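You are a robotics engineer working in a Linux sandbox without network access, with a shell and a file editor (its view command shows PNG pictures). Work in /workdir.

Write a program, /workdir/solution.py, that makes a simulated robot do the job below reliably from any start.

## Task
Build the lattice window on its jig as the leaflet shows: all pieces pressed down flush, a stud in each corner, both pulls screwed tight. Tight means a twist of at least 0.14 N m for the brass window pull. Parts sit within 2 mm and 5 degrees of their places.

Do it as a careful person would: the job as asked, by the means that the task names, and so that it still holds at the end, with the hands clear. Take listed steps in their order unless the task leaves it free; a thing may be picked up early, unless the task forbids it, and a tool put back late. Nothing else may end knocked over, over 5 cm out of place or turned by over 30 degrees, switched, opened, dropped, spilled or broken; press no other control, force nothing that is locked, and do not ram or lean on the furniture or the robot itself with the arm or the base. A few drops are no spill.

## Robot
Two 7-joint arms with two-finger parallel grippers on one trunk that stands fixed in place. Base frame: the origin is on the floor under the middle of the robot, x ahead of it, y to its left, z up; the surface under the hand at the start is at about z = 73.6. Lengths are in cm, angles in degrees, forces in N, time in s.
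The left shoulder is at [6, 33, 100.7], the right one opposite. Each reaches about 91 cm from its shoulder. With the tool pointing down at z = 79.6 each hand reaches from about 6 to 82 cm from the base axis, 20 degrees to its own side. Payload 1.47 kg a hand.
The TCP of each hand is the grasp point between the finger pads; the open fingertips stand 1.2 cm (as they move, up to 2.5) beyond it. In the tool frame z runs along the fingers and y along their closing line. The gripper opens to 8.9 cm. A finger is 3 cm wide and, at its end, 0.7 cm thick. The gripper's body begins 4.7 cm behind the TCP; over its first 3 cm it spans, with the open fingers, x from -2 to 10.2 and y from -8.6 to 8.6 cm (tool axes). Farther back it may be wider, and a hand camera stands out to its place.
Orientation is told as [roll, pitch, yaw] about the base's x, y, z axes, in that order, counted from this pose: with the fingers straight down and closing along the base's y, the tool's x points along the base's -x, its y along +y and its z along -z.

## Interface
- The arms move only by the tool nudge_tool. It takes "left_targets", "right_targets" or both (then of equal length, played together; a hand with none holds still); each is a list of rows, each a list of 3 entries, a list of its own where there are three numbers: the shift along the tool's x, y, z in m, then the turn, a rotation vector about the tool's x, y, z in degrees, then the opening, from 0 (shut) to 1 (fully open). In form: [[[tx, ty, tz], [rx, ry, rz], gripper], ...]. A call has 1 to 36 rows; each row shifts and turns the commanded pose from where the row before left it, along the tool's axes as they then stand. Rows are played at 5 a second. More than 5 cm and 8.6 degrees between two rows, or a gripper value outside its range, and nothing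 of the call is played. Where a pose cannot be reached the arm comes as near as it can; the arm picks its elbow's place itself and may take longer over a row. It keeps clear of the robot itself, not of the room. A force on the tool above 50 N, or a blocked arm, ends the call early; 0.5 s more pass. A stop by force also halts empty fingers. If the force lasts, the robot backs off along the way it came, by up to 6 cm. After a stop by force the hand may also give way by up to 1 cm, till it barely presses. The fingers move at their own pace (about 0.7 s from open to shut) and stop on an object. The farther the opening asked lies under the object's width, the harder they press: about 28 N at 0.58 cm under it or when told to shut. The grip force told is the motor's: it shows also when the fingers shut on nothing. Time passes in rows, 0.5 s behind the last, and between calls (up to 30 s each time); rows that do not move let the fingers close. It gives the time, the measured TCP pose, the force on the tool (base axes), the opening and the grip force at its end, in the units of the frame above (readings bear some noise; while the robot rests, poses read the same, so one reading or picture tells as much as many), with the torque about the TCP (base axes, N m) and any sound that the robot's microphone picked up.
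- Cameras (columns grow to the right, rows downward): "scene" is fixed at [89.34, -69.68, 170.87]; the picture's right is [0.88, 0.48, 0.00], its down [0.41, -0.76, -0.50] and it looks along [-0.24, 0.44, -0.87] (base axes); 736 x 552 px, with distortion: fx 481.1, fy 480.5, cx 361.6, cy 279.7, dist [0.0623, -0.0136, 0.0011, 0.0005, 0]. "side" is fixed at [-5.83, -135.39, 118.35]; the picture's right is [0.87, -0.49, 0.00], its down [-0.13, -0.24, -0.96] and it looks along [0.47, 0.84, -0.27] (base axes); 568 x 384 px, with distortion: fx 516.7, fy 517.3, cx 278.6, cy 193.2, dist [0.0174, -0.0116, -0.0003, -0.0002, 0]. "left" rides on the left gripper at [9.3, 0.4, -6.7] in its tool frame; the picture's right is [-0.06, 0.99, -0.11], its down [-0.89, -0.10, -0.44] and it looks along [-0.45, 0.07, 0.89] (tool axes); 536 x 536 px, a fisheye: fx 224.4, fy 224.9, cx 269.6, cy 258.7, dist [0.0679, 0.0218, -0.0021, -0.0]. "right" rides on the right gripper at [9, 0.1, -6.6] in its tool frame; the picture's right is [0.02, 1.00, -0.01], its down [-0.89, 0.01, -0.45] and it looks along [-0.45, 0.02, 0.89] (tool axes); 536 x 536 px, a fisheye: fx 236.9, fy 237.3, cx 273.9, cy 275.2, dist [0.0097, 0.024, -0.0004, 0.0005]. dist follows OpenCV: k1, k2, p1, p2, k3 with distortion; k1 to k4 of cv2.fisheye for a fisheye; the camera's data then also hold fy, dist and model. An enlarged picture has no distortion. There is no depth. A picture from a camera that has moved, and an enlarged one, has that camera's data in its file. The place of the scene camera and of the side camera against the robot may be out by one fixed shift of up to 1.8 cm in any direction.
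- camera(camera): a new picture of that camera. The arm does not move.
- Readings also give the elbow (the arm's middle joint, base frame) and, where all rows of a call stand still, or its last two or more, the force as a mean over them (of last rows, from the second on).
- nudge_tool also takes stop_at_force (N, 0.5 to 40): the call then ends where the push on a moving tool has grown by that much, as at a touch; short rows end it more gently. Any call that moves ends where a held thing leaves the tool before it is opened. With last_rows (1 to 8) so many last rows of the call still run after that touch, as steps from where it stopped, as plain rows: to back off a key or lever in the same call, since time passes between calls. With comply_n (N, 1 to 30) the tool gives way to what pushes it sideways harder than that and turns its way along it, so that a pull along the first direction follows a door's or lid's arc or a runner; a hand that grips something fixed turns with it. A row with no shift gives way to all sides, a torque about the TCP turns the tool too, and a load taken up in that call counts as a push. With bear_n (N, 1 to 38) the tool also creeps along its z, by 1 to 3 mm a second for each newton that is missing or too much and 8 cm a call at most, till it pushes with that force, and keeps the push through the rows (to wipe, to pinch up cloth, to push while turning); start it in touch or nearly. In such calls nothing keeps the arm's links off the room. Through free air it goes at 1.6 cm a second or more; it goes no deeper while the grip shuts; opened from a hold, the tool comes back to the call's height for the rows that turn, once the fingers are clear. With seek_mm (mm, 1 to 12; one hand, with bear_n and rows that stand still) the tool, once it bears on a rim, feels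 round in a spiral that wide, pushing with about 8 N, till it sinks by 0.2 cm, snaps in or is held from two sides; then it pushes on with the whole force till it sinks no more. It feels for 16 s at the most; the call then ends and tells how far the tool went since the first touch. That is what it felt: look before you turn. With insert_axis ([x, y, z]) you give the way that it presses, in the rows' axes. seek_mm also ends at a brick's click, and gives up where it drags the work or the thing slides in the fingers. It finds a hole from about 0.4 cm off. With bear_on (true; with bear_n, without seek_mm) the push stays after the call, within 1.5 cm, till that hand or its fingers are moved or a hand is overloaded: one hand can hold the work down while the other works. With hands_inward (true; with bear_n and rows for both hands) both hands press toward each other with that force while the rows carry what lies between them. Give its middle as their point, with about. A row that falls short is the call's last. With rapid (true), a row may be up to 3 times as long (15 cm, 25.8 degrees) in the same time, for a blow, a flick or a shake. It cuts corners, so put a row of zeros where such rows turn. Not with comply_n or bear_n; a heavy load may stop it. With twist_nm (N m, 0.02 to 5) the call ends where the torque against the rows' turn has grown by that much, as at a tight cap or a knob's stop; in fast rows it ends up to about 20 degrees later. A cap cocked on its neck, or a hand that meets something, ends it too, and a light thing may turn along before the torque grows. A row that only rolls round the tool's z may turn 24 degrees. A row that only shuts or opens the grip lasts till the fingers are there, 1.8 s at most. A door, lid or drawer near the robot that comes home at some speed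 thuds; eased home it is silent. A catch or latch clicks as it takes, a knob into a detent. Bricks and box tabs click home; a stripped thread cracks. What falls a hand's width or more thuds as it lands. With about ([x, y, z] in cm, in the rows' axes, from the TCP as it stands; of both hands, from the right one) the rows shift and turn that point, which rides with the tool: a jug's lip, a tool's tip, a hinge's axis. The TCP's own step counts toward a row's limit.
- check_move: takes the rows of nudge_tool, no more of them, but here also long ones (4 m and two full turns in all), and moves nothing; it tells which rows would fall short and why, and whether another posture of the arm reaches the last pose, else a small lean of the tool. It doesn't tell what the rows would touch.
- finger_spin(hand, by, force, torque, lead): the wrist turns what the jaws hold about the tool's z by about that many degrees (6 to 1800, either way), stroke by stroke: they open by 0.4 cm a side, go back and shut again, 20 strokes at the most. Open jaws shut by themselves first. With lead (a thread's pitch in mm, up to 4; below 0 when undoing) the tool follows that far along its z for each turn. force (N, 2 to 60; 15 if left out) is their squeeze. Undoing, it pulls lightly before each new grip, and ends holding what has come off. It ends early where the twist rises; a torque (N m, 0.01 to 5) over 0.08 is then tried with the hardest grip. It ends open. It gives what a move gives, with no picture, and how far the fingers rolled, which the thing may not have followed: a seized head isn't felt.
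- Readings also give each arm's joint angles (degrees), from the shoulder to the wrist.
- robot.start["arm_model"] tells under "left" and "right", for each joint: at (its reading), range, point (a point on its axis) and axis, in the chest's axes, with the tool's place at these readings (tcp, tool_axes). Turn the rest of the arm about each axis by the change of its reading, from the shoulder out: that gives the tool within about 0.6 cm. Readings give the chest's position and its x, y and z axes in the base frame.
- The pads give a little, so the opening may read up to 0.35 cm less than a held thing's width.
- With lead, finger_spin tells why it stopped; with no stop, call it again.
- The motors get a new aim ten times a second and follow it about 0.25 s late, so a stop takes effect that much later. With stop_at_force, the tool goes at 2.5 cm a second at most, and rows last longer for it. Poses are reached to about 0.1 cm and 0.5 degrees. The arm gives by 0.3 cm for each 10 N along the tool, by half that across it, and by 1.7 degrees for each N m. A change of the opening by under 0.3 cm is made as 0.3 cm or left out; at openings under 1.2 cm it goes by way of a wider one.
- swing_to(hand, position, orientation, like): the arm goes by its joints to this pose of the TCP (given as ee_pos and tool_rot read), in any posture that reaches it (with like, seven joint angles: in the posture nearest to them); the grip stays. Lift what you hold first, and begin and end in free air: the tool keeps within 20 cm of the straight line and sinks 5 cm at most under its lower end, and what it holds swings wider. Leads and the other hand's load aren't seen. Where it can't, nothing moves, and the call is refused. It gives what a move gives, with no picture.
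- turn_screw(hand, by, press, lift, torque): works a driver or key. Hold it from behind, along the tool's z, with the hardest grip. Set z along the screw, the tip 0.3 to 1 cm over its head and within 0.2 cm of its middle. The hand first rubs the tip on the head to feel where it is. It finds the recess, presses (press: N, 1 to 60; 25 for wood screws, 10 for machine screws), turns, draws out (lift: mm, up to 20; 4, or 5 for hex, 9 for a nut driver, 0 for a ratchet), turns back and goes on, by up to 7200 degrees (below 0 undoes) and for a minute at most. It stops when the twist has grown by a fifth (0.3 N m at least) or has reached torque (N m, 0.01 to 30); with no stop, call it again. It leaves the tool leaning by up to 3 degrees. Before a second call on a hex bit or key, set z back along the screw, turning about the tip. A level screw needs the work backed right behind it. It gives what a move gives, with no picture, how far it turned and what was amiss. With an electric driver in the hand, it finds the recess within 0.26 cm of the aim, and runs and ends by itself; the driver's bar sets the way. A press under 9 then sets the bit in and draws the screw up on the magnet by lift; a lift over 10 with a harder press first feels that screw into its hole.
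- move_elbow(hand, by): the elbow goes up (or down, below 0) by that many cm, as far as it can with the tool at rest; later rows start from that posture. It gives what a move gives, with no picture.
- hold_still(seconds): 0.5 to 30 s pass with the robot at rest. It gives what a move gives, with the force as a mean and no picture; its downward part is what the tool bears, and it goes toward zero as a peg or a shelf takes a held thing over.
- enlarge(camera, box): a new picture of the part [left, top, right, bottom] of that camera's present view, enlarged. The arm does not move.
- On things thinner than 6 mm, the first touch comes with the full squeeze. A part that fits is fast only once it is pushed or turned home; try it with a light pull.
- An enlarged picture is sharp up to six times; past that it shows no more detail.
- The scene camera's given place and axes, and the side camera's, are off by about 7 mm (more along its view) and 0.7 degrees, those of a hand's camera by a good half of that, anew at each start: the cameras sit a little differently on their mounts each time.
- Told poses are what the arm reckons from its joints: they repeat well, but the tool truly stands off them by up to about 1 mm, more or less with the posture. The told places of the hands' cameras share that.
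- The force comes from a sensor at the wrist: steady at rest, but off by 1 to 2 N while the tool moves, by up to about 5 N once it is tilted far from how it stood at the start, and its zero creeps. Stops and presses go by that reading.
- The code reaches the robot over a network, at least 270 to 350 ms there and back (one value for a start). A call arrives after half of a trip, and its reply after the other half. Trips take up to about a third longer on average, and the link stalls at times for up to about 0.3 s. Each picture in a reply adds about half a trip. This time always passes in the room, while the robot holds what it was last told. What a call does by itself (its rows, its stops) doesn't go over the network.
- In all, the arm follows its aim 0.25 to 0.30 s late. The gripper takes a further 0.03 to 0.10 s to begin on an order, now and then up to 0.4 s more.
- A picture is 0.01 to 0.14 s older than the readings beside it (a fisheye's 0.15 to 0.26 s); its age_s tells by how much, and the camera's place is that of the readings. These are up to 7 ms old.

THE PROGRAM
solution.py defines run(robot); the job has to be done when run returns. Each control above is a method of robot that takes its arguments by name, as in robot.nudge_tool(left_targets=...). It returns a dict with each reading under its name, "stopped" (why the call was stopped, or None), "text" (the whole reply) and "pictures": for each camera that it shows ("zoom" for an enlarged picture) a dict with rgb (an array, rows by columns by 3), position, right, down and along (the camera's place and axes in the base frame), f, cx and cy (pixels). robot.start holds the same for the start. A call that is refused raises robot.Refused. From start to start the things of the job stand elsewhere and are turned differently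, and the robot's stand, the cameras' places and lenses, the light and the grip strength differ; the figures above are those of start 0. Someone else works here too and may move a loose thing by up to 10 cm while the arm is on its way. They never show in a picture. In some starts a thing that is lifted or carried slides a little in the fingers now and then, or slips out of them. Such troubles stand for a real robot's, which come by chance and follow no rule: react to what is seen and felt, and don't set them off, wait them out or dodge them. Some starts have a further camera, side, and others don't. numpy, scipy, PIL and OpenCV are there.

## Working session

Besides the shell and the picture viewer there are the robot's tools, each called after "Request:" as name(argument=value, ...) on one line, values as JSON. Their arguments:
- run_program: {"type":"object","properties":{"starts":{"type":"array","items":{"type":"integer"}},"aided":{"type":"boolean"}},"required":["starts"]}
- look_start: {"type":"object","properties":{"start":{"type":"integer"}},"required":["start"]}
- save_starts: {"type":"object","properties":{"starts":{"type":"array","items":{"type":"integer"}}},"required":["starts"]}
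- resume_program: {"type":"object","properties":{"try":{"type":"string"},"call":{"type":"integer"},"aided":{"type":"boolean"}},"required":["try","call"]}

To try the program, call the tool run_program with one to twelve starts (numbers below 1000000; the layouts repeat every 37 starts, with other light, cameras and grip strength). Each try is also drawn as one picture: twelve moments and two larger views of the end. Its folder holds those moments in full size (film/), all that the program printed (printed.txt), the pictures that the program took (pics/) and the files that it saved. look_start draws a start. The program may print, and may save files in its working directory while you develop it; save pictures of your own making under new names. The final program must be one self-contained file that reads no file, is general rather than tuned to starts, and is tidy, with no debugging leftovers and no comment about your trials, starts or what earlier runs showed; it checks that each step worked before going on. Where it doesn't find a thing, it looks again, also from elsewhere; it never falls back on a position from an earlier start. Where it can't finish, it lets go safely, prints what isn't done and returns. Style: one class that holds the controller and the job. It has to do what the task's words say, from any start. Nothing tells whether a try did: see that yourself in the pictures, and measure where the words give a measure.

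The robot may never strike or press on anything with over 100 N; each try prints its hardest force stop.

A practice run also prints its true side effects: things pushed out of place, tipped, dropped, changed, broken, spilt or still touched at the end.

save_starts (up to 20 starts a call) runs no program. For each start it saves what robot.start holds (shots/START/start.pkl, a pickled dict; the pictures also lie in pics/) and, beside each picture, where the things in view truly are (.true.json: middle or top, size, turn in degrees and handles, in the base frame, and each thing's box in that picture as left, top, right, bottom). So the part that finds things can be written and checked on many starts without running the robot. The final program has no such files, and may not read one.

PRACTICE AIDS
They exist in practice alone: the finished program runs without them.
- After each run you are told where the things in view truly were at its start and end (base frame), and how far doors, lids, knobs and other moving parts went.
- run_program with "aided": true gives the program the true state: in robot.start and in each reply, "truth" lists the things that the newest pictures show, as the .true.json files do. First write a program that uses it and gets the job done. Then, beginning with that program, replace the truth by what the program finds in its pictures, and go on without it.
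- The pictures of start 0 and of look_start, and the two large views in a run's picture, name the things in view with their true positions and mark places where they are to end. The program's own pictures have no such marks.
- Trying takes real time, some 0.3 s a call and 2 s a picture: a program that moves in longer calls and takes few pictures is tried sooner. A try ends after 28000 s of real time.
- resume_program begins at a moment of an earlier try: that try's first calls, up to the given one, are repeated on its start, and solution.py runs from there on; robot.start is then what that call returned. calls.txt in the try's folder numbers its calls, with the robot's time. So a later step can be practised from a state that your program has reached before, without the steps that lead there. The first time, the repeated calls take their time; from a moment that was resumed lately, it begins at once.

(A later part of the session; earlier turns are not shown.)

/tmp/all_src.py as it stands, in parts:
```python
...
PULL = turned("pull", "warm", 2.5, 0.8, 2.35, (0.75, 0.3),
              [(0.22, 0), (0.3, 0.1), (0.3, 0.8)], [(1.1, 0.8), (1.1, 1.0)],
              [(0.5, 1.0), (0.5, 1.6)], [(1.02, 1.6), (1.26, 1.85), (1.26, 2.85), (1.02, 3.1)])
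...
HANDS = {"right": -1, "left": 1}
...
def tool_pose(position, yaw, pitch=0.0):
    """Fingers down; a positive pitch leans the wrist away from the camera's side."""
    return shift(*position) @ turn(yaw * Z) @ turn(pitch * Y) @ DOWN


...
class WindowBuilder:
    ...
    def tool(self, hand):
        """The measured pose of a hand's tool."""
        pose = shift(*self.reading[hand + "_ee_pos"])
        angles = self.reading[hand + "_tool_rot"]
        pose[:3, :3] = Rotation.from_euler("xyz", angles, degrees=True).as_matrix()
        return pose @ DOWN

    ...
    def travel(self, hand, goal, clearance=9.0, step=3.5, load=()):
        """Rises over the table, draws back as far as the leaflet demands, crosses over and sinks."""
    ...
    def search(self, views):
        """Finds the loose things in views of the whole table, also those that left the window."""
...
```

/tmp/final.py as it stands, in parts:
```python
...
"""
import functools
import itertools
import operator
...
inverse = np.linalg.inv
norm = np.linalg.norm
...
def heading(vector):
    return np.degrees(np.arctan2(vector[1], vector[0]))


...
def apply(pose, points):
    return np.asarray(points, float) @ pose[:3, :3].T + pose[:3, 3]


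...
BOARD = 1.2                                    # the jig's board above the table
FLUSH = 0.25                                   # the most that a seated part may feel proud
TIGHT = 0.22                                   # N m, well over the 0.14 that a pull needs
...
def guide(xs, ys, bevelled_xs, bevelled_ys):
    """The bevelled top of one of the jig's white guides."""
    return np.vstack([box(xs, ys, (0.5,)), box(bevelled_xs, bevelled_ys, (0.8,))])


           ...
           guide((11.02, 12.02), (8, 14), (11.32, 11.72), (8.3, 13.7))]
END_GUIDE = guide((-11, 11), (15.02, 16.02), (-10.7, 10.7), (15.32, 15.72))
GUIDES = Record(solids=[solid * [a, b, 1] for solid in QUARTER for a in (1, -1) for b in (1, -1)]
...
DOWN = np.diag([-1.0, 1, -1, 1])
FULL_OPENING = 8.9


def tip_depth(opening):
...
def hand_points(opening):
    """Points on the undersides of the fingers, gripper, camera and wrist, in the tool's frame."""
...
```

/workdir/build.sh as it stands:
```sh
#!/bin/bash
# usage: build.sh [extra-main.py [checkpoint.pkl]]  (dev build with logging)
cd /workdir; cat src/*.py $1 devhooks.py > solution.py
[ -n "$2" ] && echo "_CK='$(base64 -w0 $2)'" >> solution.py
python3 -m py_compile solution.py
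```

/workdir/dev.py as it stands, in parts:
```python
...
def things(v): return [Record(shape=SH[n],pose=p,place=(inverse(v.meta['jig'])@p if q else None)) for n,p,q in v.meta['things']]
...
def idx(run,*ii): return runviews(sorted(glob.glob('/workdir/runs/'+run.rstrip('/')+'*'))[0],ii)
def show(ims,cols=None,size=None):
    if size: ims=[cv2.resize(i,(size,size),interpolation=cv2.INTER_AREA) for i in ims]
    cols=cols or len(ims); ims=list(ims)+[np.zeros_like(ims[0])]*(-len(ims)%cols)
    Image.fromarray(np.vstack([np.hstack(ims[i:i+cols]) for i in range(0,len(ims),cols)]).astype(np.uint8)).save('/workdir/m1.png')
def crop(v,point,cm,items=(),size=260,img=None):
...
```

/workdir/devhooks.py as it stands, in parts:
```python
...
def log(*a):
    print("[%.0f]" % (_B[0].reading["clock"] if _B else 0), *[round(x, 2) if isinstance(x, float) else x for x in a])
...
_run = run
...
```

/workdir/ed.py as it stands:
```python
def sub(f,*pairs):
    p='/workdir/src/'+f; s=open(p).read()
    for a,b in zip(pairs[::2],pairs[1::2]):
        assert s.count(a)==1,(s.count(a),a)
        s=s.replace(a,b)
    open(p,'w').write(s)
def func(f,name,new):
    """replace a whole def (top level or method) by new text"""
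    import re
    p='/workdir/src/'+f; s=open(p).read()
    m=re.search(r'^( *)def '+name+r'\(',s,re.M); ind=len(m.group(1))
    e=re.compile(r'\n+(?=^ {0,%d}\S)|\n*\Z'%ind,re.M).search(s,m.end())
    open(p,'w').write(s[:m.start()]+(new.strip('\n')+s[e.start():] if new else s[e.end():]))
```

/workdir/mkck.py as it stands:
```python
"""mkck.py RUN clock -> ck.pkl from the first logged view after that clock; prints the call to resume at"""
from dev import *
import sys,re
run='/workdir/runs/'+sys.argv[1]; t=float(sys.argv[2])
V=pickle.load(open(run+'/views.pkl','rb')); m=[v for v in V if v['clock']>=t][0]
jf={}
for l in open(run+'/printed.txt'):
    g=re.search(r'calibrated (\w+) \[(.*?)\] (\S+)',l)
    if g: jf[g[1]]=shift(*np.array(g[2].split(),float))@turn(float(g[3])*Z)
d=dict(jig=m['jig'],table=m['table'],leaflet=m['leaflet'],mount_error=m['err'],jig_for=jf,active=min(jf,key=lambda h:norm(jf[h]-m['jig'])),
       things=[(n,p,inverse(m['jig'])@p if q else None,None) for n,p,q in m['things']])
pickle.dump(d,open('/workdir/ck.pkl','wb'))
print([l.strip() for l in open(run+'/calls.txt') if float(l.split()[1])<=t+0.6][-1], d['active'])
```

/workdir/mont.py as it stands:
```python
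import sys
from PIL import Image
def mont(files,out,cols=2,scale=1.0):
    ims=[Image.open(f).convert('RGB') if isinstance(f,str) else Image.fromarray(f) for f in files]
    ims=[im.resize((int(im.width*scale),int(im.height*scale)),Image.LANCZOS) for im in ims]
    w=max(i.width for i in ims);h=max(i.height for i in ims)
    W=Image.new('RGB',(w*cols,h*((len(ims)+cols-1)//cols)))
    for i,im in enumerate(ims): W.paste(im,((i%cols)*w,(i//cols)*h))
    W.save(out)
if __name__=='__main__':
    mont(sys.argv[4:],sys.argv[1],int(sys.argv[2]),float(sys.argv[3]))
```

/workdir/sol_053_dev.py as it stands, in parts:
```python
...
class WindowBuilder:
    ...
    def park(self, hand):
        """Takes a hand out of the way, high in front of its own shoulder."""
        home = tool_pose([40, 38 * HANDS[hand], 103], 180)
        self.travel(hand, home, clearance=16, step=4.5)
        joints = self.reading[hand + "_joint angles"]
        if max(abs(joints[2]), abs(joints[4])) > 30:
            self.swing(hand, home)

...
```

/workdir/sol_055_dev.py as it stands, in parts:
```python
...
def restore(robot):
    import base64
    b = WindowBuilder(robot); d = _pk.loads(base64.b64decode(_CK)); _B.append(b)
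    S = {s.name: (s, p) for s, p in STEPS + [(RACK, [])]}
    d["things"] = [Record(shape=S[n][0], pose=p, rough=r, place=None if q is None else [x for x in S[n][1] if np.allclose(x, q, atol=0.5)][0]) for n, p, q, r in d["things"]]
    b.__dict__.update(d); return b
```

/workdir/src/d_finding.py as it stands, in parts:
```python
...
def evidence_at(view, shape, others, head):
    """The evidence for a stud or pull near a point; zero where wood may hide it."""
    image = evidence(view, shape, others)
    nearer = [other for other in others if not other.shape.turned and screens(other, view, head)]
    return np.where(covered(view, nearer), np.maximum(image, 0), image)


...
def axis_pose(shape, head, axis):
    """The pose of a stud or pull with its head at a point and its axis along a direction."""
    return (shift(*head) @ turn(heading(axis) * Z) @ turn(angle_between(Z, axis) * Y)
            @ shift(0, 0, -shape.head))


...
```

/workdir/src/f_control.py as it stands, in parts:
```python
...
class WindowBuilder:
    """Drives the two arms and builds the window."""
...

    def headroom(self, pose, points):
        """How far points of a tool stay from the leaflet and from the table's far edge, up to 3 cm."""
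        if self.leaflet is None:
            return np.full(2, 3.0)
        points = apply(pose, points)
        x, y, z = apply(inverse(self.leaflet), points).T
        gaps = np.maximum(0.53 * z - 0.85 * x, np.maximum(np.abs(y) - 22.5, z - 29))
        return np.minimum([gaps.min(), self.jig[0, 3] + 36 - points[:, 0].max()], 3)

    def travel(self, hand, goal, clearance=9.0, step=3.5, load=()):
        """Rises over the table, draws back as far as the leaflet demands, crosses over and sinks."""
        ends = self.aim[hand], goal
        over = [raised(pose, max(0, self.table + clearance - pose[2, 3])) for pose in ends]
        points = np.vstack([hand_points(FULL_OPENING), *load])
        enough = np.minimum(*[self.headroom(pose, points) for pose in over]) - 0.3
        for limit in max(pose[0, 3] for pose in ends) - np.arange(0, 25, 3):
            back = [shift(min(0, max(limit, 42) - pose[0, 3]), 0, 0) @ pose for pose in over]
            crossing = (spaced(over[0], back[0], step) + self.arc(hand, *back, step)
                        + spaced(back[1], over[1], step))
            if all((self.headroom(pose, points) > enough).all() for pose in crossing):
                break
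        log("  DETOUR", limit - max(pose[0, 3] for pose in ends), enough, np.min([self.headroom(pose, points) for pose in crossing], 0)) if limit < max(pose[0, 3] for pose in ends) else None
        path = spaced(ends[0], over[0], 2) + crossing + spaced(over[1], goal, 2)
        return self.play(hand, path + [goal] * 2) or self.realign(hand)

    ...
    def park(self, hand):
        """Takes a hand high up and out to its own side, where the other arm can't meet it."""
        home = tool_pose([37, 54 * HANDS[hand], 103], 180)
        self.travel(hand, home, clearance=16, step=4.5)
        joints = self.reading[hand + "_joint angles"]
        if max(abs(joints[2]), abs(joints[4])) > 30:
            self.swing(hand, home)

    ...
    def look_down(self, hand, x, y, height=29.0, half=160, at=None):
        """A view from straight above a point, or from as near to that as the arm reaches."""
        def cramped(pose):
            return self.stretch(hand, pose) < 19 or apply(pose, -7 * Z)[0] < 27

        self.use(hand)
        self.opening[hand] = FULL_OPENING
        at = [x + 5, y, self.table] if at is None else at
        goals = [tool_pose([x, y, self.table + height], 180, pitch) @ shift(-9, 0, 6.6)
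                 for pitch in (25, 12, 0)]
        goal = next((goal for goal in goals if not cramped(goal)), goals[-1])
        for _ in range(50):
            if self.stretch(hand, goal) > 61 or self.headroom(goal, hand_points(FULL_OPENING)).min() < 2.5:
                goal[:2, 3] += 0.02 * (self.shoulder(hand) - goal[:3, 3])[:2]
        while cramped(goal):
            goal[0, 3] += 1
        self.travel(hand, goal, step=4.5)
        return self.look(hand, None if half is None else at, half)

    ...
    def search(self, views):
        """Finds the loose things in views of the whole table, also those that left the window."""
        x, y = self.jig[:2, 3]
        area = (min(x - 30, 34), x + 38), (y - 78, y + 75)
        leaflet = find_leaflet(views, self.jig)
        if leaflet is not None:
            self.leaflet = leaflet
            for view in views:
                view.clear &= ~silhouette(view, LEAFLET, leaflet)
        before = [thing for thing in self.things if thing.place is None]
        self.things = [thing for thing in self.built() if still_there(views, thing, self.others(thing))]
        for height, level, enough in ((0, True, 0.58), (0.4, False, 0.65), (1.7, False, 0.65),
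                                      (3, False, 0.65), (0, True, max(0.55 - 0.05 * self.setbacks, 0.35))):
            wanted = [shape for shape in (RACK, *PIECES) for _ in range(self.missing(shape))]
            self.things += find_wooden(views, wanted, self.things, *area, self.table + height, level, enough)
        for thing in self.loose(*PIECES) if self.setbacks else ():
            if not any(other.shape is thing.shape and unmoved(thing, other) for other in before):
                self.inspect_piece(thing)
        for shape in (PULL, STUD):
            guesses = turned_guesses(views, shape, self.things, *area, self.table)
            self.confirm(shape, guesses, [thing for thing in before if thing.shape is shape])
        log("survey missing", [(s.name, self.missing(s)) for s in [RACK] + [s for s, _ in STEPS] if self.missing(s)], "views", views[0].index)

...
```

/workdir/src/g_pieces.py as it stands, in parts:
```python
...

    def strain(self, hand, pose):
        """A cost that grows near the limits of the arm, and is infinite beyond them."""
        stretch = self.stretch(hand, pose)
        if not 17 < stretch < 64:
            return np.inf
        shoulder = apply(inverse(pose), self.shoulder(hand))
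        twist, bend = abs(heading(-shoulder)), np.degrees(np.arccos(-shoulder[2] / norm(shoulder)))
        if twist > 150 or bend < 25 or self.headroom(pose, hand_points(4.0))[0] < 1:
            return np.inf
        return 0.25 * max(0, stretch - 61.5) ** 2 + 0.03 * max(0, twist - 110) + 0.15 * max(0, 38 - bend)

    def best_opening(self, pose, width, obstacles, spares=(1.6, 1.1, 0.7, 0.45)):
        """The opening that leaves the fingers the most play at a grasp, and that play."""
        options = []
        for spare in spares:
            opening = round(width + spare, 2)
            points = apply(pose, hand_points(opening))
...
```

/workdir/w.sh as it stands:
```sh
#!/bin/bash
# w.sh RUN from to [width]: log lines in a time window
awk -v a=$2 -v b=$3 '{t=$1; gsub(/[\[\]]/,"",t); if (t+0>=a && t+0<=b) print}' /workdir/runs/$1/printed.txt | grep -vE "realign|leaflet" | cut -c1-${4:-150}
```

View /workdir/m1.png

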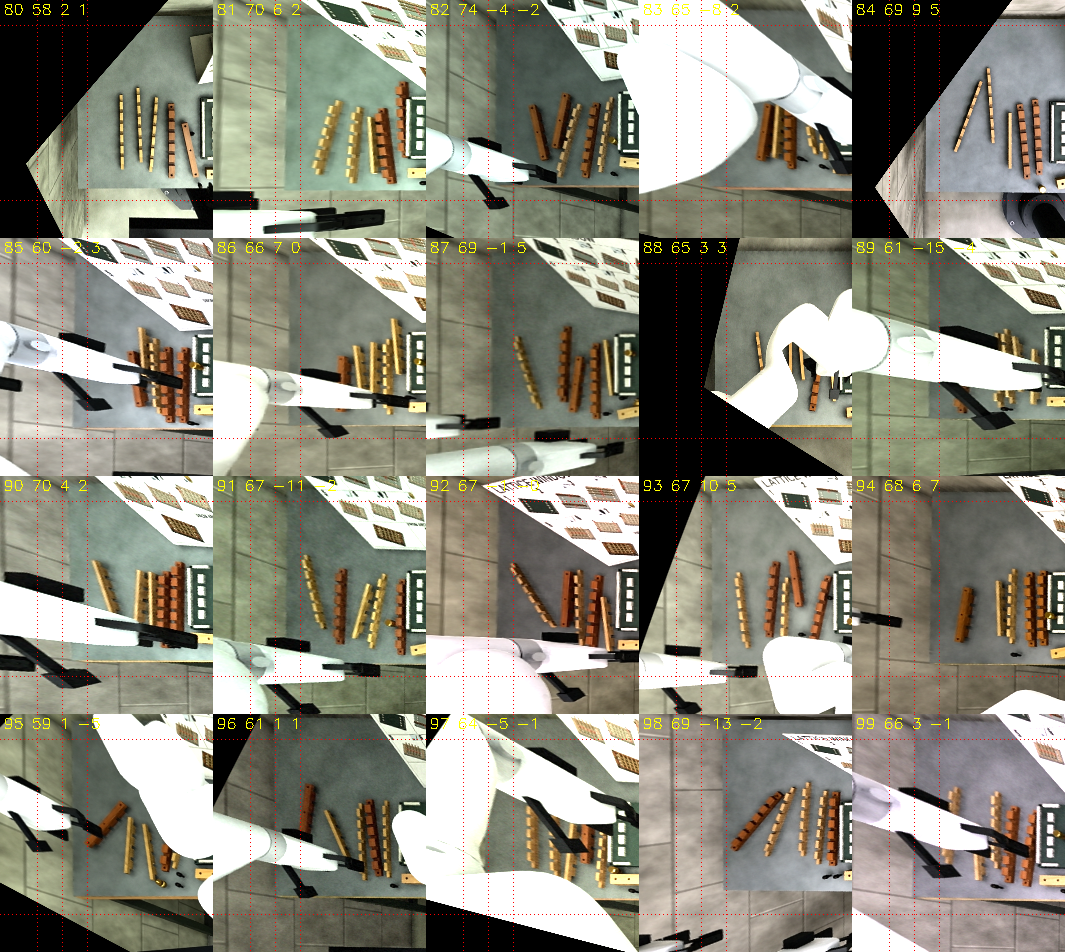

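```bash
cd /workdir && python3 - <<'EOF'
import glob,re
for r in ('040','044','047','050','053','055'):
    n=0; bad=[]
    for f in sorted(glob.glob(f'runs/{r}_start*/printed.txt')):
        cur=None; first=True
        for l in open(f):
            g=re.search(r'plan (long \w+) \w+ \S+ \[\s*(\S+).*\] (\d+)',l)
            if ' plan ' in l: cur=g and (g[1][5:8],g[2],g[3]); first=True; n+=bool(g)
            g=re.search(r'take long \w+ \w+ (\w+) \[\s*(\S+).*\] (\d+)',l)
            if g: tk=(g[1][0],g[2],g[3])
            g=re.search(r'lowered left (\S+) (\[.*?\])',l)
            if g and cur and first:
                first=False
                if float(g[1])>0.3: bad.append((f.split('/')[1][9:],l.split()[0],*cur,*tk,g[1],g[2]))
    print(r,n,len(bad))
    for b in bad: print('   ',*b)
EOF
python3 mkck.py 055_start89 1629; cat > x_elbow.py <<'EOF'


def run(robot):
    b = restore(robot)
    b.aim = {h: b.tool(h) for h in HANDS}
    def tell(s): print(s, b.reading["clock"], b.reading["left_joint angles"], b.reading["left_elbow"], b.reading["left_ee_pos"], b.reading["left_tool_rot"], b.reading["stopped"])
    tell("start")
    for by in (30, 30):
        try:
            b.reading = robot.move_elbow(hand="left", by=by); tell("elbow")
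            print(b.reading["text"][-200:])
        except robot.Refused as e: print("refused", e)
    b.travel("left", tool_pose([40, 38, 103], 180), clearance=16, step=4.5); tell("parked")
    try:
        b.reading = robot.move_elbow(hand="left", by=10); tell("elbow")
    except robot.Refused as e: print("refused", e)
    print(robot.start["arm_model"]["left"]["range"])
EOF
./build.sh x_elbow.py ck.pkl
```

```text
040 55 14
    18 [316] lat -4.6 0 l -2.2 0 0.61 [ 0.09 -0.08]
    18 [380] lat 4.6 0 r 2.2 10 0.57 [0.04 0.02]
    18 [449] lat 0. 0 l -2.2 0 0.47 [0.06 0.05]
    37 [441] lat -4.6 0 l 2.2 0 0.49 [ 0.07 -0.02]
    37 [494] lat 0. 0 r -2.2 0 0.58 [0.06 0.04]
    38 [480] lat 0. 0 l 2.2 28 0.72 [ 0.03 -0.  ]
    39 [417] lat 0. 0 l -2.2 0 0.45 [0.   0.03]
    40 [502] lat 4.6 0 r 11. 0 0.46 [-0.02  0.01]
    41 [386] lat 0. 0 r -2.2 0 0.58 [0.03 0.02]
    44 [305] fra -9.8 0 l 11. 19 0.5 [0.04 0.06]
    44 [406] lat 0. 0 l 2.2 0 0.52 [ 0.   -0.05]
    49 [249] fra -9.8 0 r -2.2 0 0.39 [0.02 0.  ]
    49 [543] lat -4.6 0 r 2.2 0 0.37 [0.01 0.02]
    50 [539] lat 4.6 0 l -2.2 28 0.96 [ 0.06 -0.01]
044 65 19
    42 [277] fra -9.8 0 l -2.2 0 0.53 [-0.   -0.06]
    42 [445] lat 4.6 0 r -2.2 0 0.52 [ 0.06 -0.05]
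    42 [492] lat -4.6 0 r 2.2 0 0.35 [-0.02 -0.01]
    43 [452] fra -9.8 0 r -2.2 0 0.55 [0.04 0.06]
    46 [211] fra -9.8 0 l -2.2 0 0.33 [ 0.01 -0.1 ]
    46 [440] lat 4.6 0 r -2.2 19 0.49 [0.02 0.08]
    46 [497] lat -4.6 0 l 11. 28 0.69 [ 0.01 -0.07]
    47 [360] lat 4.6 0 l -2.2 10 0.54 [ 0.02 -0.05]
    48 [508] lat 4.6 0 r -2.2 0 0.47 [-0.04  0.01]
    48 [558] lat 0. 0 l -2.2 0 0.52 [ 0.01 -0.03]
    50 [446] lat 4.6 0 l -2.2 28 0.63 [0.02 0.05]
    51 [421] lat -4.6 0 r -2.2 0 0.5 [0.   0.03]
    52 [384] fra 9.8 0 r -2.2 0 0.35 [0.01 0.07]
    52 [497] lat 4.6 0 r -2.2 10 0.36 [ 0.03 -0.  ]
    53 [353] fra 9.77 13 l -11. 0 0.38 [ 0.05 -0.02]
    53 [463] lat 0. 0 r -2.2 19 0.6 [0.06 0.01]
    54 [284] fra 9.8 0 r 6.6 19 0.41 [-0.01  0.06]
    54 [398] lat 4.6 0 r -2.2 0 0.46 [-0.01 -0.03]
    55 [334] lat -4.6 0 l -2.2 0 0.5 [ 0.01 -0.05]
047 64 18
    20 [304] fra 9.8 0 l -11. 10 0.58 [ 0.01 -0.06]
    20 [355] lat -4.6 0 r -2.2 0 0.62 [0.12 0.06]
    20 [421] lat 4.6 0 l -2.2 0 0.46 [-0.01 -0.04]
    20 [476] lat 0. 0 r 2.2 19 0.62 [0.09 0.01]
    21 [375] lat -4.6 0 r -11. 0 0.54 [ 0.03 -0.08]
    21 [424] lat 0. 0 r -2.2 0 0.58 [0.02 0.01]
    22 [333] fra -9.8 0 r 2.2 0 0.48 [-0.01  0.03]
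    22 [385] lat 0. 0 l -2.2 0 0.31 [0.02 0.  ]
    22 [498] lat 4.6 0 r 2.2 0 0.46 [0.01 0.01]
    23 [681] fra 9.8 0 r 2.2 33 0.44 [-0.01  0.05]
    24 [226] fra -9.8 0 l 2.2 0 0.37 [-0.01 -0.03]
    24 [381] lat -4.6 0 l 2.2 19 0.45 [-0.   -0.02]
    74 [334] fra 9.8 0 r 2.2 19 0.58 [0.   0.06]
    74 [429] lat -4.6 0 l 2.2 0 0.73 [ 0.   -0.02]
    76 [406] lat 4.6 0 l 2.2 0 0.34 [-0.   -0.05]
    77 [339] fra 9.79 7 r -2.2 19 0.31 [0.03 0.  ]
    77 [397] lat -4.6 0 r -2.2 0 0.4 [-0.03  0.05]
    77 [491] lat 4.6 0 r 11. 0 0.51 [-0.03  0.02]
050 66 11
    23 [270] fra -9.8 0 r 2.2 0 0.47 [0.05 0.01]
    26 [472] lat -4.6 0 r 2.2 0 0.45 [-0.02  0.09]
    57 [343] lat -4.6 0 r -2.2 0 1.28 [0.02 0.03]
    57 [601] lat 4.6 0 l -11. 0 0.54 [0.05 0.06]
    58 [399] lat -4.6 0 r -11. 0 0.45 [-0.04 -0.14]
    59 [602] lat 0. 0 l -2.2 0 0.44 [-0.01 -0.05]
    61 [331] lat 4.6 0 r 2.2 28 0.65 [0.05 0.06]
    61 [456] lat 0. 0 l 6.6 28 0.44 [0.01 0.02]
    62 [430] lat -4.6 0 r -2.2 0 0.54 [ 0.04 -0.04]
    63 [387] lat -4.6 0 r 2.2 0 0.46 [-0.04  0.  ]
    79 [455] fra 9.8 0 r -2.2 0 0.35 [-0.01 -0.02]
053 70 15
    59 [866] lat 0. 0 l -2.2 0 0.56 [ 0.04 -0.03]
    79 [502] lat 4.6 0 r -2.2 0 0.43 [ 0.07 -0.04]
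    81 [252] fra -9.8 0 l 11. 19 0.47 [ 0.04 -0.  ]
    82 [313] fra -9.8 0 l 2.2 0 0.48 [-0.01 -0.01]
    82 [435] lat -4.6 0 l 6.6 10 0.55 [ 0.   -0.05]
    82 [493] lat 0. 0 r 2.2 28 0.49 [-0.04 -0.  ]
    82 [548] lat 4.6 7 r 11. 28 0.44 [ 0.   -0.06]
    83 [417] lat 4.6 0 r -2.2 19 0.7 [0.05 0.04]
    84 [355] lat 4.6 0 l -2.2 10 0.36 [ 0.   -0.04]
    85 [317] fra -9.8 0 l 2.2 0 0.51 [0.04 0.02]
    85 [540] lat -4.6 0 r -2.2 0 0.33 [-0.02  0.05]
    86 [360] lat 4.6 0 l -2.2 0 0.46 [ 0.05 -0.01]
    87 [236] fra -9.8 0 l -2.2 0 1.22 [-0.03 -0.01]
    87 [433] lat 0. 0 r 2.2 0 0.38 [0.04 0.01]
    88 [582] lat 0. 0 r 2.2 0 0.5 [0.1  0.02]
055 68 17
    100 [460] lat 4.6 0 l 2.2 28 0.56 [-0.    0.01]
    89 [587] lat 4.6 0 r -2.2 10 0.61 [0.01 0.03]
    89 [733] lat 4.6 0 r -2.2 1 0.44 [ 0.   -0.01]
    89 [783] lat 0. 0 r -2.2 0 0.55 [0.04 0.02]
    90 [383] fra 9.77 13 l -11. 0 0.36 [0.08 0.01]
    93 [334] fra 9.8 0 l -2.2 28 0.4 [-0.04  0.04]
    93 [443] lat -4.6 0 r 2.2 0 0.56 [-0.    0.01]
    94 [426] lat 4.6 0 l -2.2 0 0.41 [0.03 0.03]
    95 [314] lat 4.6 0 l -2.2 0 0.51 [ 0.   -0.01]
    95 [371] lat -4.6 0 r -11. 0 0.74 [0.12 0.06]
    95 [471] lat 0. 0 l -2.2 2 0.48 [ 0.01 -0.1 ]
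    96 [274] fra -9.8 0 r 2.2 0 0.43 [0.02 0.05]
    96 [334] lat 0. 0 l -2.2 0 0.51 [0.01 0.  ]
    96 [437] lat 4.6 0 r -2.2 0 0.48 [ 0.02 -0.05]
    98 [377] lat -4.6 0 l 2.2 19 0.42 [-0.02 -0.05]
    98 [440] lat 0. 0 l 6.6 28 0.44 [-0.04 -0.01]
    99 [519] lat 4.6 0 l 2.2 0 0.42 [ 0.02 -0.01]
821 1629.0 s enlarge left
```

Request:
resume_program(try="055_start89", call=821, aided=true)

```text
start 89: the program ran to its end; ended at 1638 s after 6 calls; force stops 1, the hardest at 53 N; side effects: none; picture: runs/056_start89/film.png
truly, at the start (base frame, cm): long frame piece middle [58.3, -64.8, 74.7], turned 1.0 degrees; long frame piece middle [56.7, 35.2, 74.7], turned 171.0 degrees; long lattice bar middle [59.4, 17.0, 74.7], turned 1.0 degrees; long lattice bar middle [58.1, 21.3, 74.7], turned -1.0 degrees; long lattice bar middle [52.7, -70.4, 74.7], turned -173.0 degrees; short frame piece middle [55.7, -33.8, 74.7], turned 1.0 degrees; short frame piece middle [58.5, -42.0, 74.7], turned -2.0 degrees; short lattice bar middle [61.3, -49.9, 74.7], turned -1.0 degrees; short lattice bar middle [54.2, 6.2, 74.7], turned 175.0 degrees; short lattice bar middle [54.6, -54.0, 74.7], turned -7.0 degrees; short lattice bar middle [51.5, -58.3, 74.7], turned -11.0 degrees; short lattice bar middle [59.7, 12.2, 74.7], turned -177.0 degrees; iron corner stud middle [42.0, 17.5, 75.3], turned 144.0 degrees; iron corner stud middle [38.7, -18.8, 75.3], turned 17.0 degrees; iron corner stud middle [39.0, -36.1, 75.3], turned -41.0 degrees; iron corner stud middle [47.3, -18.6, 75.3], turned -59.0 degrees
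truly, at the end (base frame, cm): long frame piece middle [70.5, -15.8, 75.9], turned 86.0 degrees; long frame piece middle [50.9, -14.5, 75.9], turned 86.0 degrees; long lattice bar middle [65.3, -15.4, 75.9], turned 86.0 degrees; long lattice bar middle [56.1, -14.9, 75.9], turned -94.0 degrees; long lattice bar middle [60.7, -15.2, 75.9], turned -94.0 degrees; short frame piece middle [61.6, -1.3, 75.9], turned -4.0 degrees; short frame piece middle [59.8, -28.9, 75.9], turned -4.0 degrees; short lattice bar middle [60.7, -15.2, 75.9], turned -4.0 degrees; short lattice bar middle [60.9, -10.7, 75.9], turned 176.0 degrees; short lattice bar middle [60.4, -19.5, 75.9], turned -4.0 degrees; short lattice bar middle [60.1, -23.9, 75.9], turned -4.0 degrees; short lattice bar middle [61.2, -6.4, 75.9], turned 176.0 degrees; iron corner stud middle [51.8, -0.7, 76.7], turned 131.0 degrees; iron corner stud middle [50.0, -28.3, 76.7], turned 28.0 degrees; iron corner stud middle [69.6, -29.5, 76.7], turned -85.0 degrees; iron corner stud middle [71.3, -2.0, 76.7], turned -33.0 degrees
start 1629.0 [90.8, -16.7, -63.6, 155.9, -74.2, 26.5, 92.4] [10.79, 39.09, 129.4] [39.47, 14.34, 82.63] [-0.3, 24.8, -179.9] None
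elbow 1631.4 [82.7, -13.4, -55.8, 156.4, -70.8, 23.0, 90.5] [9.8, 37.38, 129.91] [39.46, 14.34, 82.61] [-0.3, 24.7, -179.9] None
126.7, -8.1, 74.0, -26.7]
right_elbow: [-0.58, -33.79, 129.69]
chest position: [0.0, -0.01, 100.67]
chest axes: [[1.0, 0.0, 0.0], [0.0, 1.0, 0.0], [0.0, 0.0, 1.0]]
stops so far: 1, the hardest at 53 N
elbow 1633.3 [31.2, -8.2, -4.1, 158.3, -57.3, 14.1, 81.4] [6.99, 32.79, 130.41] [39.46, 14.34, 82.63] [-0.3, 24.7, -179.9] None
, -8.1, 74.0, -26.7]
right_elbow: [-0.58, -33.79, 129.69]
chest position: [0.0, 0.0, 100.67]
chest axes: [[1.0, 0.0, 0.0], [0.0, 1.0, -0.0001], [0.0, 0.0001, 1.0]]
stops so far: 1, the hardest at 53 N
parked 1636.7 [39.7, -35.4, -37.5, 131.1, -20.9, 78.8, 11.9] [-2.4, 44.08, 126.99] [39.95, 38.04, 102.97] [0.2, 0.2, -179.9] None
elbow 1638.1 [22.8, -29.9, -25.3, 131.6, -12.5, 75.9, 3.7] [-2.82, 39.08, 128.52] [39.97, 38.07, 102.96] [0.1, 0.2, -179.9] None
[[-175.0, 175.0], [-116.0, 118.0], [-175.0, 175.0], [-3.0, 181.0], [-175.0, 175.0], [-95.0, 178.0], [-175.0, 175.0]]
```

```bash
cd /workdir && sed -n 1,32p src/a_geometry.py && cat > e.py <<'EOF'
from ed import *
sub('b_models.py',
'''FULL_OPENING = 8.9
''','''FULL_OPENING = 8.9
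PARKING = np.array([40, 38, 103])              # of the left hand; the right one's is mirrored
''',
'''END_GUIDE = guide(''','''TABLE_END = 65                                 # its left one, with a wall about 10 cm beyond
END_GUIDE = guide(''')
sub('b_models.py',
'''TABLE_END = 65                                 # its left one, with a wall about 10 cm beyond
''','',
'''FLUSH = 0.25 ''','''TABLE_END = 65                                 # to the left of the jig; a wall stands 10 cm beyond
FLUSH = 0.25 ''')
func('f_control.py','headroom','''    def headroom(self, pose, points):
        """How far points of a tool stay from the leaflet, the side wall and the table's far edge."""
        points, gaps = apply(pose, points), np.full(3, np.inf)
        if self.leaflet is not None:
            x, y, z = apply(inverse(self.leaflet), points).T
            gaps[0] = np.maximum(0.53 * z - 0.85 * x, np.maximum(np.abs(y) - 22.5, z - 29)).min()
        if self.jig is not None:
            gaps[1] = TABLE_END + 7 - apply(inverse(self.jig), points)[:, 1].max()
            gaps[2] = self.jig[0, 3] + 36 - points[:, 0].max()
        return np.minimum(gaps, 3)

    def lift_elbow(self, hand):
        """Brings an elbow that has drifted sideways back up, so that it can't swing out to the wall."""
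        for _ in range(3):
            if abs(self.reading[hand + "_joint angles"][2]) > 40:
                before = self.reading[hand + "_joint angles"] # log
                with contextlib.suppress(self.robot.Refused):
                    self.reading = self.robot.move_elbow(hand=hand, by=30)
                log("  elbow", hand, before, "->", self.reading[hand + "_joint angles"], self.reading["stopped"] or "")
''')
sub('f_control.py',
'''        """Takes a hand high up and out to its own side, where the other arm can't meet it."""
        home = tool_pose([37, 54 * HANDS[hand], 103], 180)
''','''        """Takes a hand out of the way, high in front of its own shoulder."""
        home = tool_pose(PARKING * [1, HANDS[hand], 1], 180)
''',
'''        ends = self.aim[hand], goal
''','''        self.lift_elbow(hand)
        ends = self.aim[hand], goal
''',
'''        for _ in range(50):
            if self.stretch''','''        goal[1, 3] -= 3 - self.headroom(goal, hand_points(FULL_OPENING))[1]
        for _ in range(50):
            if self.stretch''',
'(y - 78, y + 75)','(y - 78, y + TABLE_END)')
func('g_pieces.py','strain','''    def strain(self, hand, pose):
        """A cost that grows near the limits of the arm, and is infinite beyond them.

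        The leaflet, the wall and the other, parked hand count as limits.
        """
        stretch = self.stretch(hand, pose)
        if not 17 < stretch < 64:
            return np.inf
        shoulder = apply(inverse(pose), self.shoulder(hand))
        twist, bend = abs(heading(-shoulder)), np.degrees(np.arccos(-shoulder[2] / norm(shoulder)))
        to_parked = PARKING * [1, -HANDS[hand], 1] - apply(pose, [0 * Z, -24.7 * Z])
        if (twist > 150 or bend < 25 or norm(to_parked[:, :2], axis=1).min() < 21
                or self.headroom(pose, hand_points(4.0))[:2].min() < 1):
            return np.inf
        return 0.25 * max(0, stretch - 61.5) ** 2 + 0.03 * max(0, twist - 110) + 0.15 * max(0, 38 - bend)
''')
sub('a_geometry.py','import functools\n','import contextlib\nimport functools\n')
EOF
PYTHONPATH=/workdir python3 e.py && python3 - <<'EOF'
s=open('/workdir/devhooks.py').read()
if '_J' not in s:
    s=s.replace('''def run(robot):
    try:
        _run(robot)
    finally:
''','''_J = []
_play = WindowBuilder.play
def _logged(self, hand, poses, **o):
    r = _play(self, hand, poses, **o)
    _J.append([self.reading["clock"], HANDS[hand], *self.reading[hand + "_joint angles"], *self.reading[hand + "_elbow"], *self.reading[hand + "_ee_pos"]])
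    return r
WindowBuilder.play = _logged
def run(robot):
    try:
        _run(robot)
    finally:
        _pk.dump(_J, open("joints.pkl", "wb"))
''')
    open('/workdir/devhooks.py','w').write(s)
EOF
./build.sh && python3 final.py && grep -n "headroom" src/*.py; grep -l "blocked" runs/0[2-5]*/printed.txt; ./w.sh 055_start89 100 400 150 | grep -v wood
```

```text
"""Builds the lattice window on its jig with a two-armed robot.

Lengths are in cm, angles in degrees and poses are 4 x 4 matrices. Every part
is a set of convex solids, and is located by fitting its outline to the
pictures of the hand cameras.
"""
import functools
import itertools
import operator
from types import SimpleNamespace as Record

import cv2
import numpy as np
from scipy import ndimage
from scipy.optimize import linear_sum_assignment
from scipy.spatial.distance import cdist
from scipy.spatial.transform import Rotation

X, Y, Z = np.eye(3)
inverse = np.linalg.inv
norm = np.linalg.norm


# ---------------------------------------------------------------- geometry

def shift(x, y, z):
    pose = np.eye(4)
    pose[:3, 3] = x, y, z
    return pose


def turn(vector):
2035 lines; long: []
unused globals []
unknown self attrs set()
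src/f_control.py:95:    def headroom(self, pose, points):
src/f_control.py:121:        enough = np.minimum(*[self.headroom(pose, points) for pose in over]) - 0.3
src/f_control.py:126:            if all((self.headroom(pose, points) > enough).all() for pose in crossing):
src/f_control.py:128:        log("  DETOUR", limit - max(pose[0, 3] for pose in ends), enough, np.min([self.headroom(pose, points) for pose in crossing], 0)) if limit < max(pose[0, 3] for pose in ends) else None
src/f_control.py:238:        goal[1, 3] -= 3 - self.headroom(goal, hand_points(FULL_OPENING))[1]
src/f_control.py:240:            if self.stretch(hand, goal) > 61 or self.headroom(goal, hand_points(FULL_OPENING)).min() < 2.5:
src/g_pieces.py:45:                or self.headroom(pose, hand_points(4.0))[:2].min() < 1):
runs/055_start89/printed.txt
[120] inspect pull [ 59.58 -18.37   3.54] [0. 0. 1.] 0.95 views 17 
[129] inspect pull [ 39.24 -31.31   2.35] [0. 0. 1.] 0.94 views 20 
[143] inspect stud [42.07 17.5   2.03] [0. 0. 1.] 0.96 views 23 
[155] inspect stud [ 38.65 -18.84   1.94] [0. 0. 1.] 0.95 views 26 
[163] inspect stud [ 38.97 -36.1    1.95] [0. 0. 1.] 0.96 views 29 
[172] inspect stud [ 47.29 -18.55   1.88] [0. 0. 1.] 0.88 views 32 
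[172] survey missing [] views 7
[172] move pull 5.09 from [ 59.58 -18.37  77.42] [0. 0. 1.] to [43.8  -1.58 75.34] [0. 0. 1.] 0 4.2
[172] take pull right [0.  0.  1.6] 0 4.2
[187]   closed  2.52 [-0.04 -0.05 -0.02]
[192]   hole [ 0.03  0.05 -0.06] 1.0 view 37
[198]   lowered [-0.03 -0.02 -0.04] of 0.8 [-0.2, -0.4, 0.1]
[210] inspect pull [43.79 -1.53  3.85] [0.02 0.07 1.  ] 0.67 views 38 
[210] SETBACK 1
[262] inspect pull [ 39.21 -31.26   2.26] [0. 0. 1.] 0.99 views 51 ALT
[273] inspect pull [ 73.34 -90.96   1.64] [ 0.72 -0.39  0.57] 0.3 views 54 
[283] inspect pull [ 67.3  -89.74   0.71] [ 0.  0. -1.] 0.03 views 57 
[294] inspect pull [ 40.4  -31.59   2.52] [0. 0. 1.] 0.71 views 60 
[294] survey missing [('pull', 1)] views 41
[344] inspect pull [ 40.5  -32.46   0.74] [-0. -0. -1.] 0.95 views 73 
[355] inspect pull [ 71.89 -90.86   1.  ] [ 0.35 -0.33 -0.88] 0.23 views 76 
[363] inspect pull [ 70.74 -90.48   1.54] [ 0.56 -0.69  0.46] 0.19 views 79 
[373] inspect pull [ 40.66 -32.39   2.2 ] [0. 0. 1.] 0.77 views 82 
[381] inspect pull [ 40.36 -32.99   2.21] [0. 0. 1.] 0.68 views 85 
[381] survey missing [('pull', 1)] views 63
[381] plan long frame piece 0.26 [-9.8  0.   0. ] 0
[381] take long frame piece left [-2.2   0.    0.45] 0 4.0
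[397]   ENDS 1.5816406
```

```bash
cd /workdir && grep -n "pull" runs/055_start89/printed.txt | sed -n 20,60p | cut -c1-150; cat > t21.py <<'EOF'
from dev import *
ims=[]
for first,head in ((38,[43.79,-1.53,3.85]),(20,[39.24,-31.31,2.35]),(118,[39.24,-31.31,2.35])):
    for v in idx('055_start89',first,first+1,first+2):
        p=np.array(head)+v.meta['table']*Z
        ims.append(crop(v,p,4,size=180))
    for v in idx('055_start89',first,first+1,first+2):
        e=evidence_at(v,PULL,[t for t in things(v) if not t.shape.turned],p)
        ims.append(crop(v,p,4,[(PULL.solids,axis_pose(PULL,p,Z))],size=180,img=np.dstack([e*127+128]*3)))
show(ims,6)
EOF
python3 t21.py; sed -n '/^def evidence_at/,/^def track_turned/p' src/d_finding.py; grep -n "^def " src/c_vision.py src/d_finding.py
```

```text
84:[709] inspect pull [43.81 -1.53  3.82] [0.01 0.06 1.  ] 0.66 views 127 
85:[709] DOUBTFUL pull [43.81 -1.53 77.63] 0.66
180:[1359] move pull 0.3 from [43.81 -1.53 77.63] [0.01 0.06 1.  ] to [61.46 -1.36 75.99] [0. 0. 1.] 0 4.2
181:[1359] take pull right [0.  0.  1.6] 4 4.2
193:A pull was turned up to a twist of 0.29 N m.
195:[1574] move pull 20.76 from [ 40.5  -32.46  74.62] [-0. -0. -1.] to [55.17  6.38 75.85] [-0.96  0.   -0.28] 0.07 4.2
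196:[1574] take pull left [-0.21  0.78  1.85] 50 4.2
200:[1629] inspect pull [53.23  6.33  1.31] [-1.    0.    0.03] 0.95 views 188 
201:[1633] move pull 4.06 from [53.23  6.33 75.14] [-1.    0.    0.03] to [ 59.82 -28.97  76.09] [0. 0. 1.] 0.02 4.2
202:[1633] take pull right [0.25 0.   2.18] 33 4.2
212:A pull was turned up to a twist of 0.38 N m.
def evidence_at(view, shape, others, head):
    """The evidence for a stud or pull near a point; zero where wood may hide it."""
    image = evidence(view, shape, others)
    nearer = [other for other in others if not other.shape.turned and screens(other, view, head)]
    return np.where(covered(view, nearer), np.maximum(image, 0), image)


def evidence(view, shape, others):
    """For each pixel, from -1 to 1, how much it looks like a stud or a pull; zero where hidden."""
    if shape is STUD:
        shade = -view.channels["dark"] + 1.5 * np.maximum(view.channels["warm"] - 14, 0)
        image = np.clip((0.36 * view.level - shade) / (0.16 * view.level), -1, 1)
        regions, _ = ndimage.label(image < 0.3)
        glints = (np.bincount(regions.ravel()) < (0.11 * view.lens["f"]) ** 2)[regions]
        image[glints & (regions > 0) & (view.channels["warm"] < 30)] = 0.3
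        greenness = -cv2.GaussianBlur(view.tint[..., 1], (0, 0), view.lens["f"] / 400)
        image = np.minimum(image, np.maximum((0.1 - greenness) / 0.06, -1))
        dark = cv2.GaussianBlur(np.where(view.clear, image, 1), (0, 0), view.lens["f"] / 150) > -0.3
        image = np.where(broad(dark, 0.1 * view.lens["f"]), np.minimum(image, 0.21), image)
    else:
        image = np.where(view.masks["warm"], 1.0, -1.0)
        image[view.masks["dark"] & (view.channels["warm"] < 18)] = -0.2
    explained = grown(covered(view, others, shape.material), int(1 + view.lens["f"] / 250))
    image = np.where(explained, np.minimum(image, 0.1), image)
    if shape is PULL:
        yellow = yellowness(view, others)
        pulls = [other for other in others if other.shape is PULL]
        bare = ~np.isnan(yellow) & ~grown(covered(view, pulls), 2)
        image[bare] = np.clip((yellow[bare] - 0.18) / 0.12, -1, 1)
    return (image * view.clear).astype(np.float32)


def still_there(views, thing, others):
    """Whether views show a thing where it belongs; true also where they don't show that spot."""
    shape, alike = thing.shape, []
    for view in sorted(views, key=lambda view: norm((view.pose - thing.pose)[:2, 3]))[:2]:
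        looks = evidence(view, shape, others) > 0 if shape.turned else view.masks["warm"]
        solids = shape.solids[-1:] if shape.turned else shape.solids
        alike.extend(looks[silhouette(view, solids, thing.pose) & view.clear])
    log("  THERE?", shape.name, len(alike), np.mean(alike)) if len(alike) and np.mean(alike) < (0.5 if shape.turned else 0.85) else None
    return len(alike) < 100 or np.mean(alike) > (0.25 if shape.turned else 0.6)


def head_of(thing):
    return apply(thing.pose, thing.shape.head * Z)


def axis_pose(shape, head, axis):
    """The pose of a stud or pull with its head at a point and its axis along a direction."""
    return (shift(*head) @ turn(heading(axis) * Z) @ turn(angle_between(Z, axis) * Y)
            @ shift(0, 0, -shape.head))


def pixel_size(view, point):
    """How many cm a pixel of an enlarged view covers at a point."""
    local = apply(inverse(view.pose), point)
    return norm(local) * max(local[2] / norm(local), 0.3) ** 1.5 / view.lens["f"]


def support(views, images, shape, pose):
    """The evidence inside a small shape's silhouette, as square cm a view."""
    vertices = corners_of(shape, pose)
    cuts = np.cumsum([len(solid) for solid in shape.solids])[:-1]
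    total = 0.0
    for view, image in zip(views, images):
        pixels = project(view, vertices)
        left, top = np.clip(pixels.min(0), 0, None).astype(int)
        right, bottom = np.clip(pixels.max(0) + 2, 0, None).astype(int)
        patch = image[top:bottom, left:right]
        if patch.size:
            mask = np.zeros(patch.shape, np.uint8)
            for part in np.split(((pixels - [left, top]) * 8).astype(np.int32), cuts):
                cv2.fillConvexPoly(mask, cv2.convexHull(part), 1, shift=3)
            total += (patch * mask).sum() * view.pixel ** 2
    return total / len(views)


def contrast(views, images, shape, pose):
    """From 0 to 1, how much more a silhouette looks like its shape than the band around it does.

    Each view counts by how much of the silhouette it shows.
    """
    total = weight = 0.0
    for view, image in zip(views, images):
        inside = silhouette(view, shape.solids, pose)
        band = grown(inside, int(np.clip(0.6 / view.pixel, 3, 30))) & ~inside
        if inside.sum() * view.pixel ** 2 > 0.8:
            shown = (image[inside] != 0).mean()
            total += shown * ((image[inside] > -0.5).mean() - (image[band] > 0.2).mean())
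            weight += shown
    return float(total / max(weight, 0.58 * len(views)))


def fit_turned(views, shape, head, others, table):
    """Finds how a stud or pull lies whose head is near a point; gives its pose and a score."""
    images = [evidence_at(view, shape, others, head) for view in views]
    for view in views:
        view.pixel = pixel_size(view, head)
    vertices = np.vstack(shape.solids)

    def worth(head, axis):
        pose = axis_pose(shape, head, axis)
        sunk = max(0, table - 0.15 - apply(pose, vertices)[:, 2].min())
        return support(views, images, shape, pose) - 2 * sunk, head, axis

    def climb(best, sizes, leaning=True):
        for size in sizes:
            sideways = turn(turn_between(Z, best[2]))[:3, :2].T if leaning else ()
            for move, lean in [(way, 0) for way in (X, Y, Z)] + [(0, way) for way in sideways]:
                for sign in (size, -size):
                    axis = best[2] + sign * lean
                    trial = worth(best[1] + sign * move, axis / norm(axis))
                    if trial[0] > best[0]:
                        best = trial
                        break
        return best

    axes = [Z, -Z] + [(turn(yaw * Z) @ turn(tilt * Y))[:3, 2]
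                      for tilt in (40, 85, 135) for yaw in range(0, 360, 45)]
    fine, value = (0.2, 0.15, 0.1, 0.1, 0.06, 0.04, 0.03, 0.02), operator.itemgetter(0)
    head = climb(worth(head, Z), (0.6, 0.4, 0.3))[1]
    trials = sorted((climb(worth(head, axis), (0.4, 0.3, 0.2)) for axis in axes), key=value)
    leaning = max((climb(trial, fine) for trial in trials[-4:]), key=value)
    standing = max((climb(worth(leaning[1], axis), fine, False) for axis in (Z, -Z)), key=value)
    pose = axis_pose(shape, *(standing if standing[0] > 0.965 * leaning[0] else leaning)[1:])
    return pose, contrast(views, images, shape, pose)


def track_turned(view, image, shape, pose):
src/c_vision.py:3:def camera_pose(picture):
src/c_vision.py:10:def make_view(picture):
src/c_vision.py:34:def project(view, points, pose=None):
src/c_vision.py:52:def sample(image, pixels):
src/c_vision.py:62:def grown(mask, pixels):
src/c_vision.py:67:def broad(mask, radius):
src/c_vision.py:73:def rim(view, solid, spacing):
src/c_vision.py:88:def silhouette(view, solids, pose=np.eye(4)):
src/c_vision.py:96:def within(view, solids, points):
src/c_vision.py:107:def match_outline(view, shape, pose, reach, hidden=None):
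src/c_vision.py:143:def misses(match, pose, camera=None):
src/c_vision.py:149:def solve(residuals, values, spread, steps=3):
src/c_vision.py:165:def fit_outlines(sights, pose, spread, reaches):
src/d_finding.py:3:def plan_grid(xs, ys, z, cell):
src/d_finding.py:9:def find_jig(view, height):
src/d_finding.py:32:def calibrate(views, jig, height_spread):
src/d_finding.py:52:def agreement(views, images, grid):
src/d_finding.py:63:def sweep(plan, yaws):
src/d_finding.py:74:def find_leaflet(views, jig):
src/d_finding.py:91:def covered(view, things, material="warm"):
src/d_finding.py:100:def fill_of(views, shape, pose):
src/d_finding.py:107:def end_error(view, shape, pose, others):
src/d_finding.py:115:def rolled(shape, pose, quarters):
src/d_finding.py:121:def quarters_of(pose):
src/d_finding.py:126:def fit_wooden(views, shape, pose, others, level=True, reaches=(0.8, 0.4, 0.2)):
src/d_finding.py:139:def wood_guesses(views, shapes, known, xs, ys, floor):
src/d_finding.py:163:def coincide(shape, pose, thing):
src/d_finding.py:172:def unmoved(thing, earlier):
src/d_finding.py:179:def find_wooden(views, wanted, known, xs, ys, floor, level, enough):
src/d_finding.py:202:def yellowness(view, things):
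src/d_finding.py:214:def screens(thing, view, point):
src/d_finding.py:221:def evidence_at(view, shape, others, head):
src/d_finding.py:228:def evidence(view, shape, others):
src/d_finding.py:253:def still_there(views, thing, others):
src/d_finding.py:264:def head_of(thing):
src/d_finding.py:268:def axis_pose(shape, head, axis):
src/d_finding.py:274:def pixel_size(view, point):
src/d_finding.py:280:def support(views, images, shape, pose):
src/d_finding.py:298:def contrast(views, images, shape, pose):
src/d_finding.py:314:def fit_turned(views, shape, head, others, table):
src/d_finding.py:349:def track_turned(view, image, shape, pose):
src/d_finding.py:358:def fit_held_turned(view, shape, hold):
src/d_finding.py:369:def find_hole(view, mouth, hidden):
src/d_finding.py:380:def turned_guesses(views, shape, known, xs, ys, table):
```

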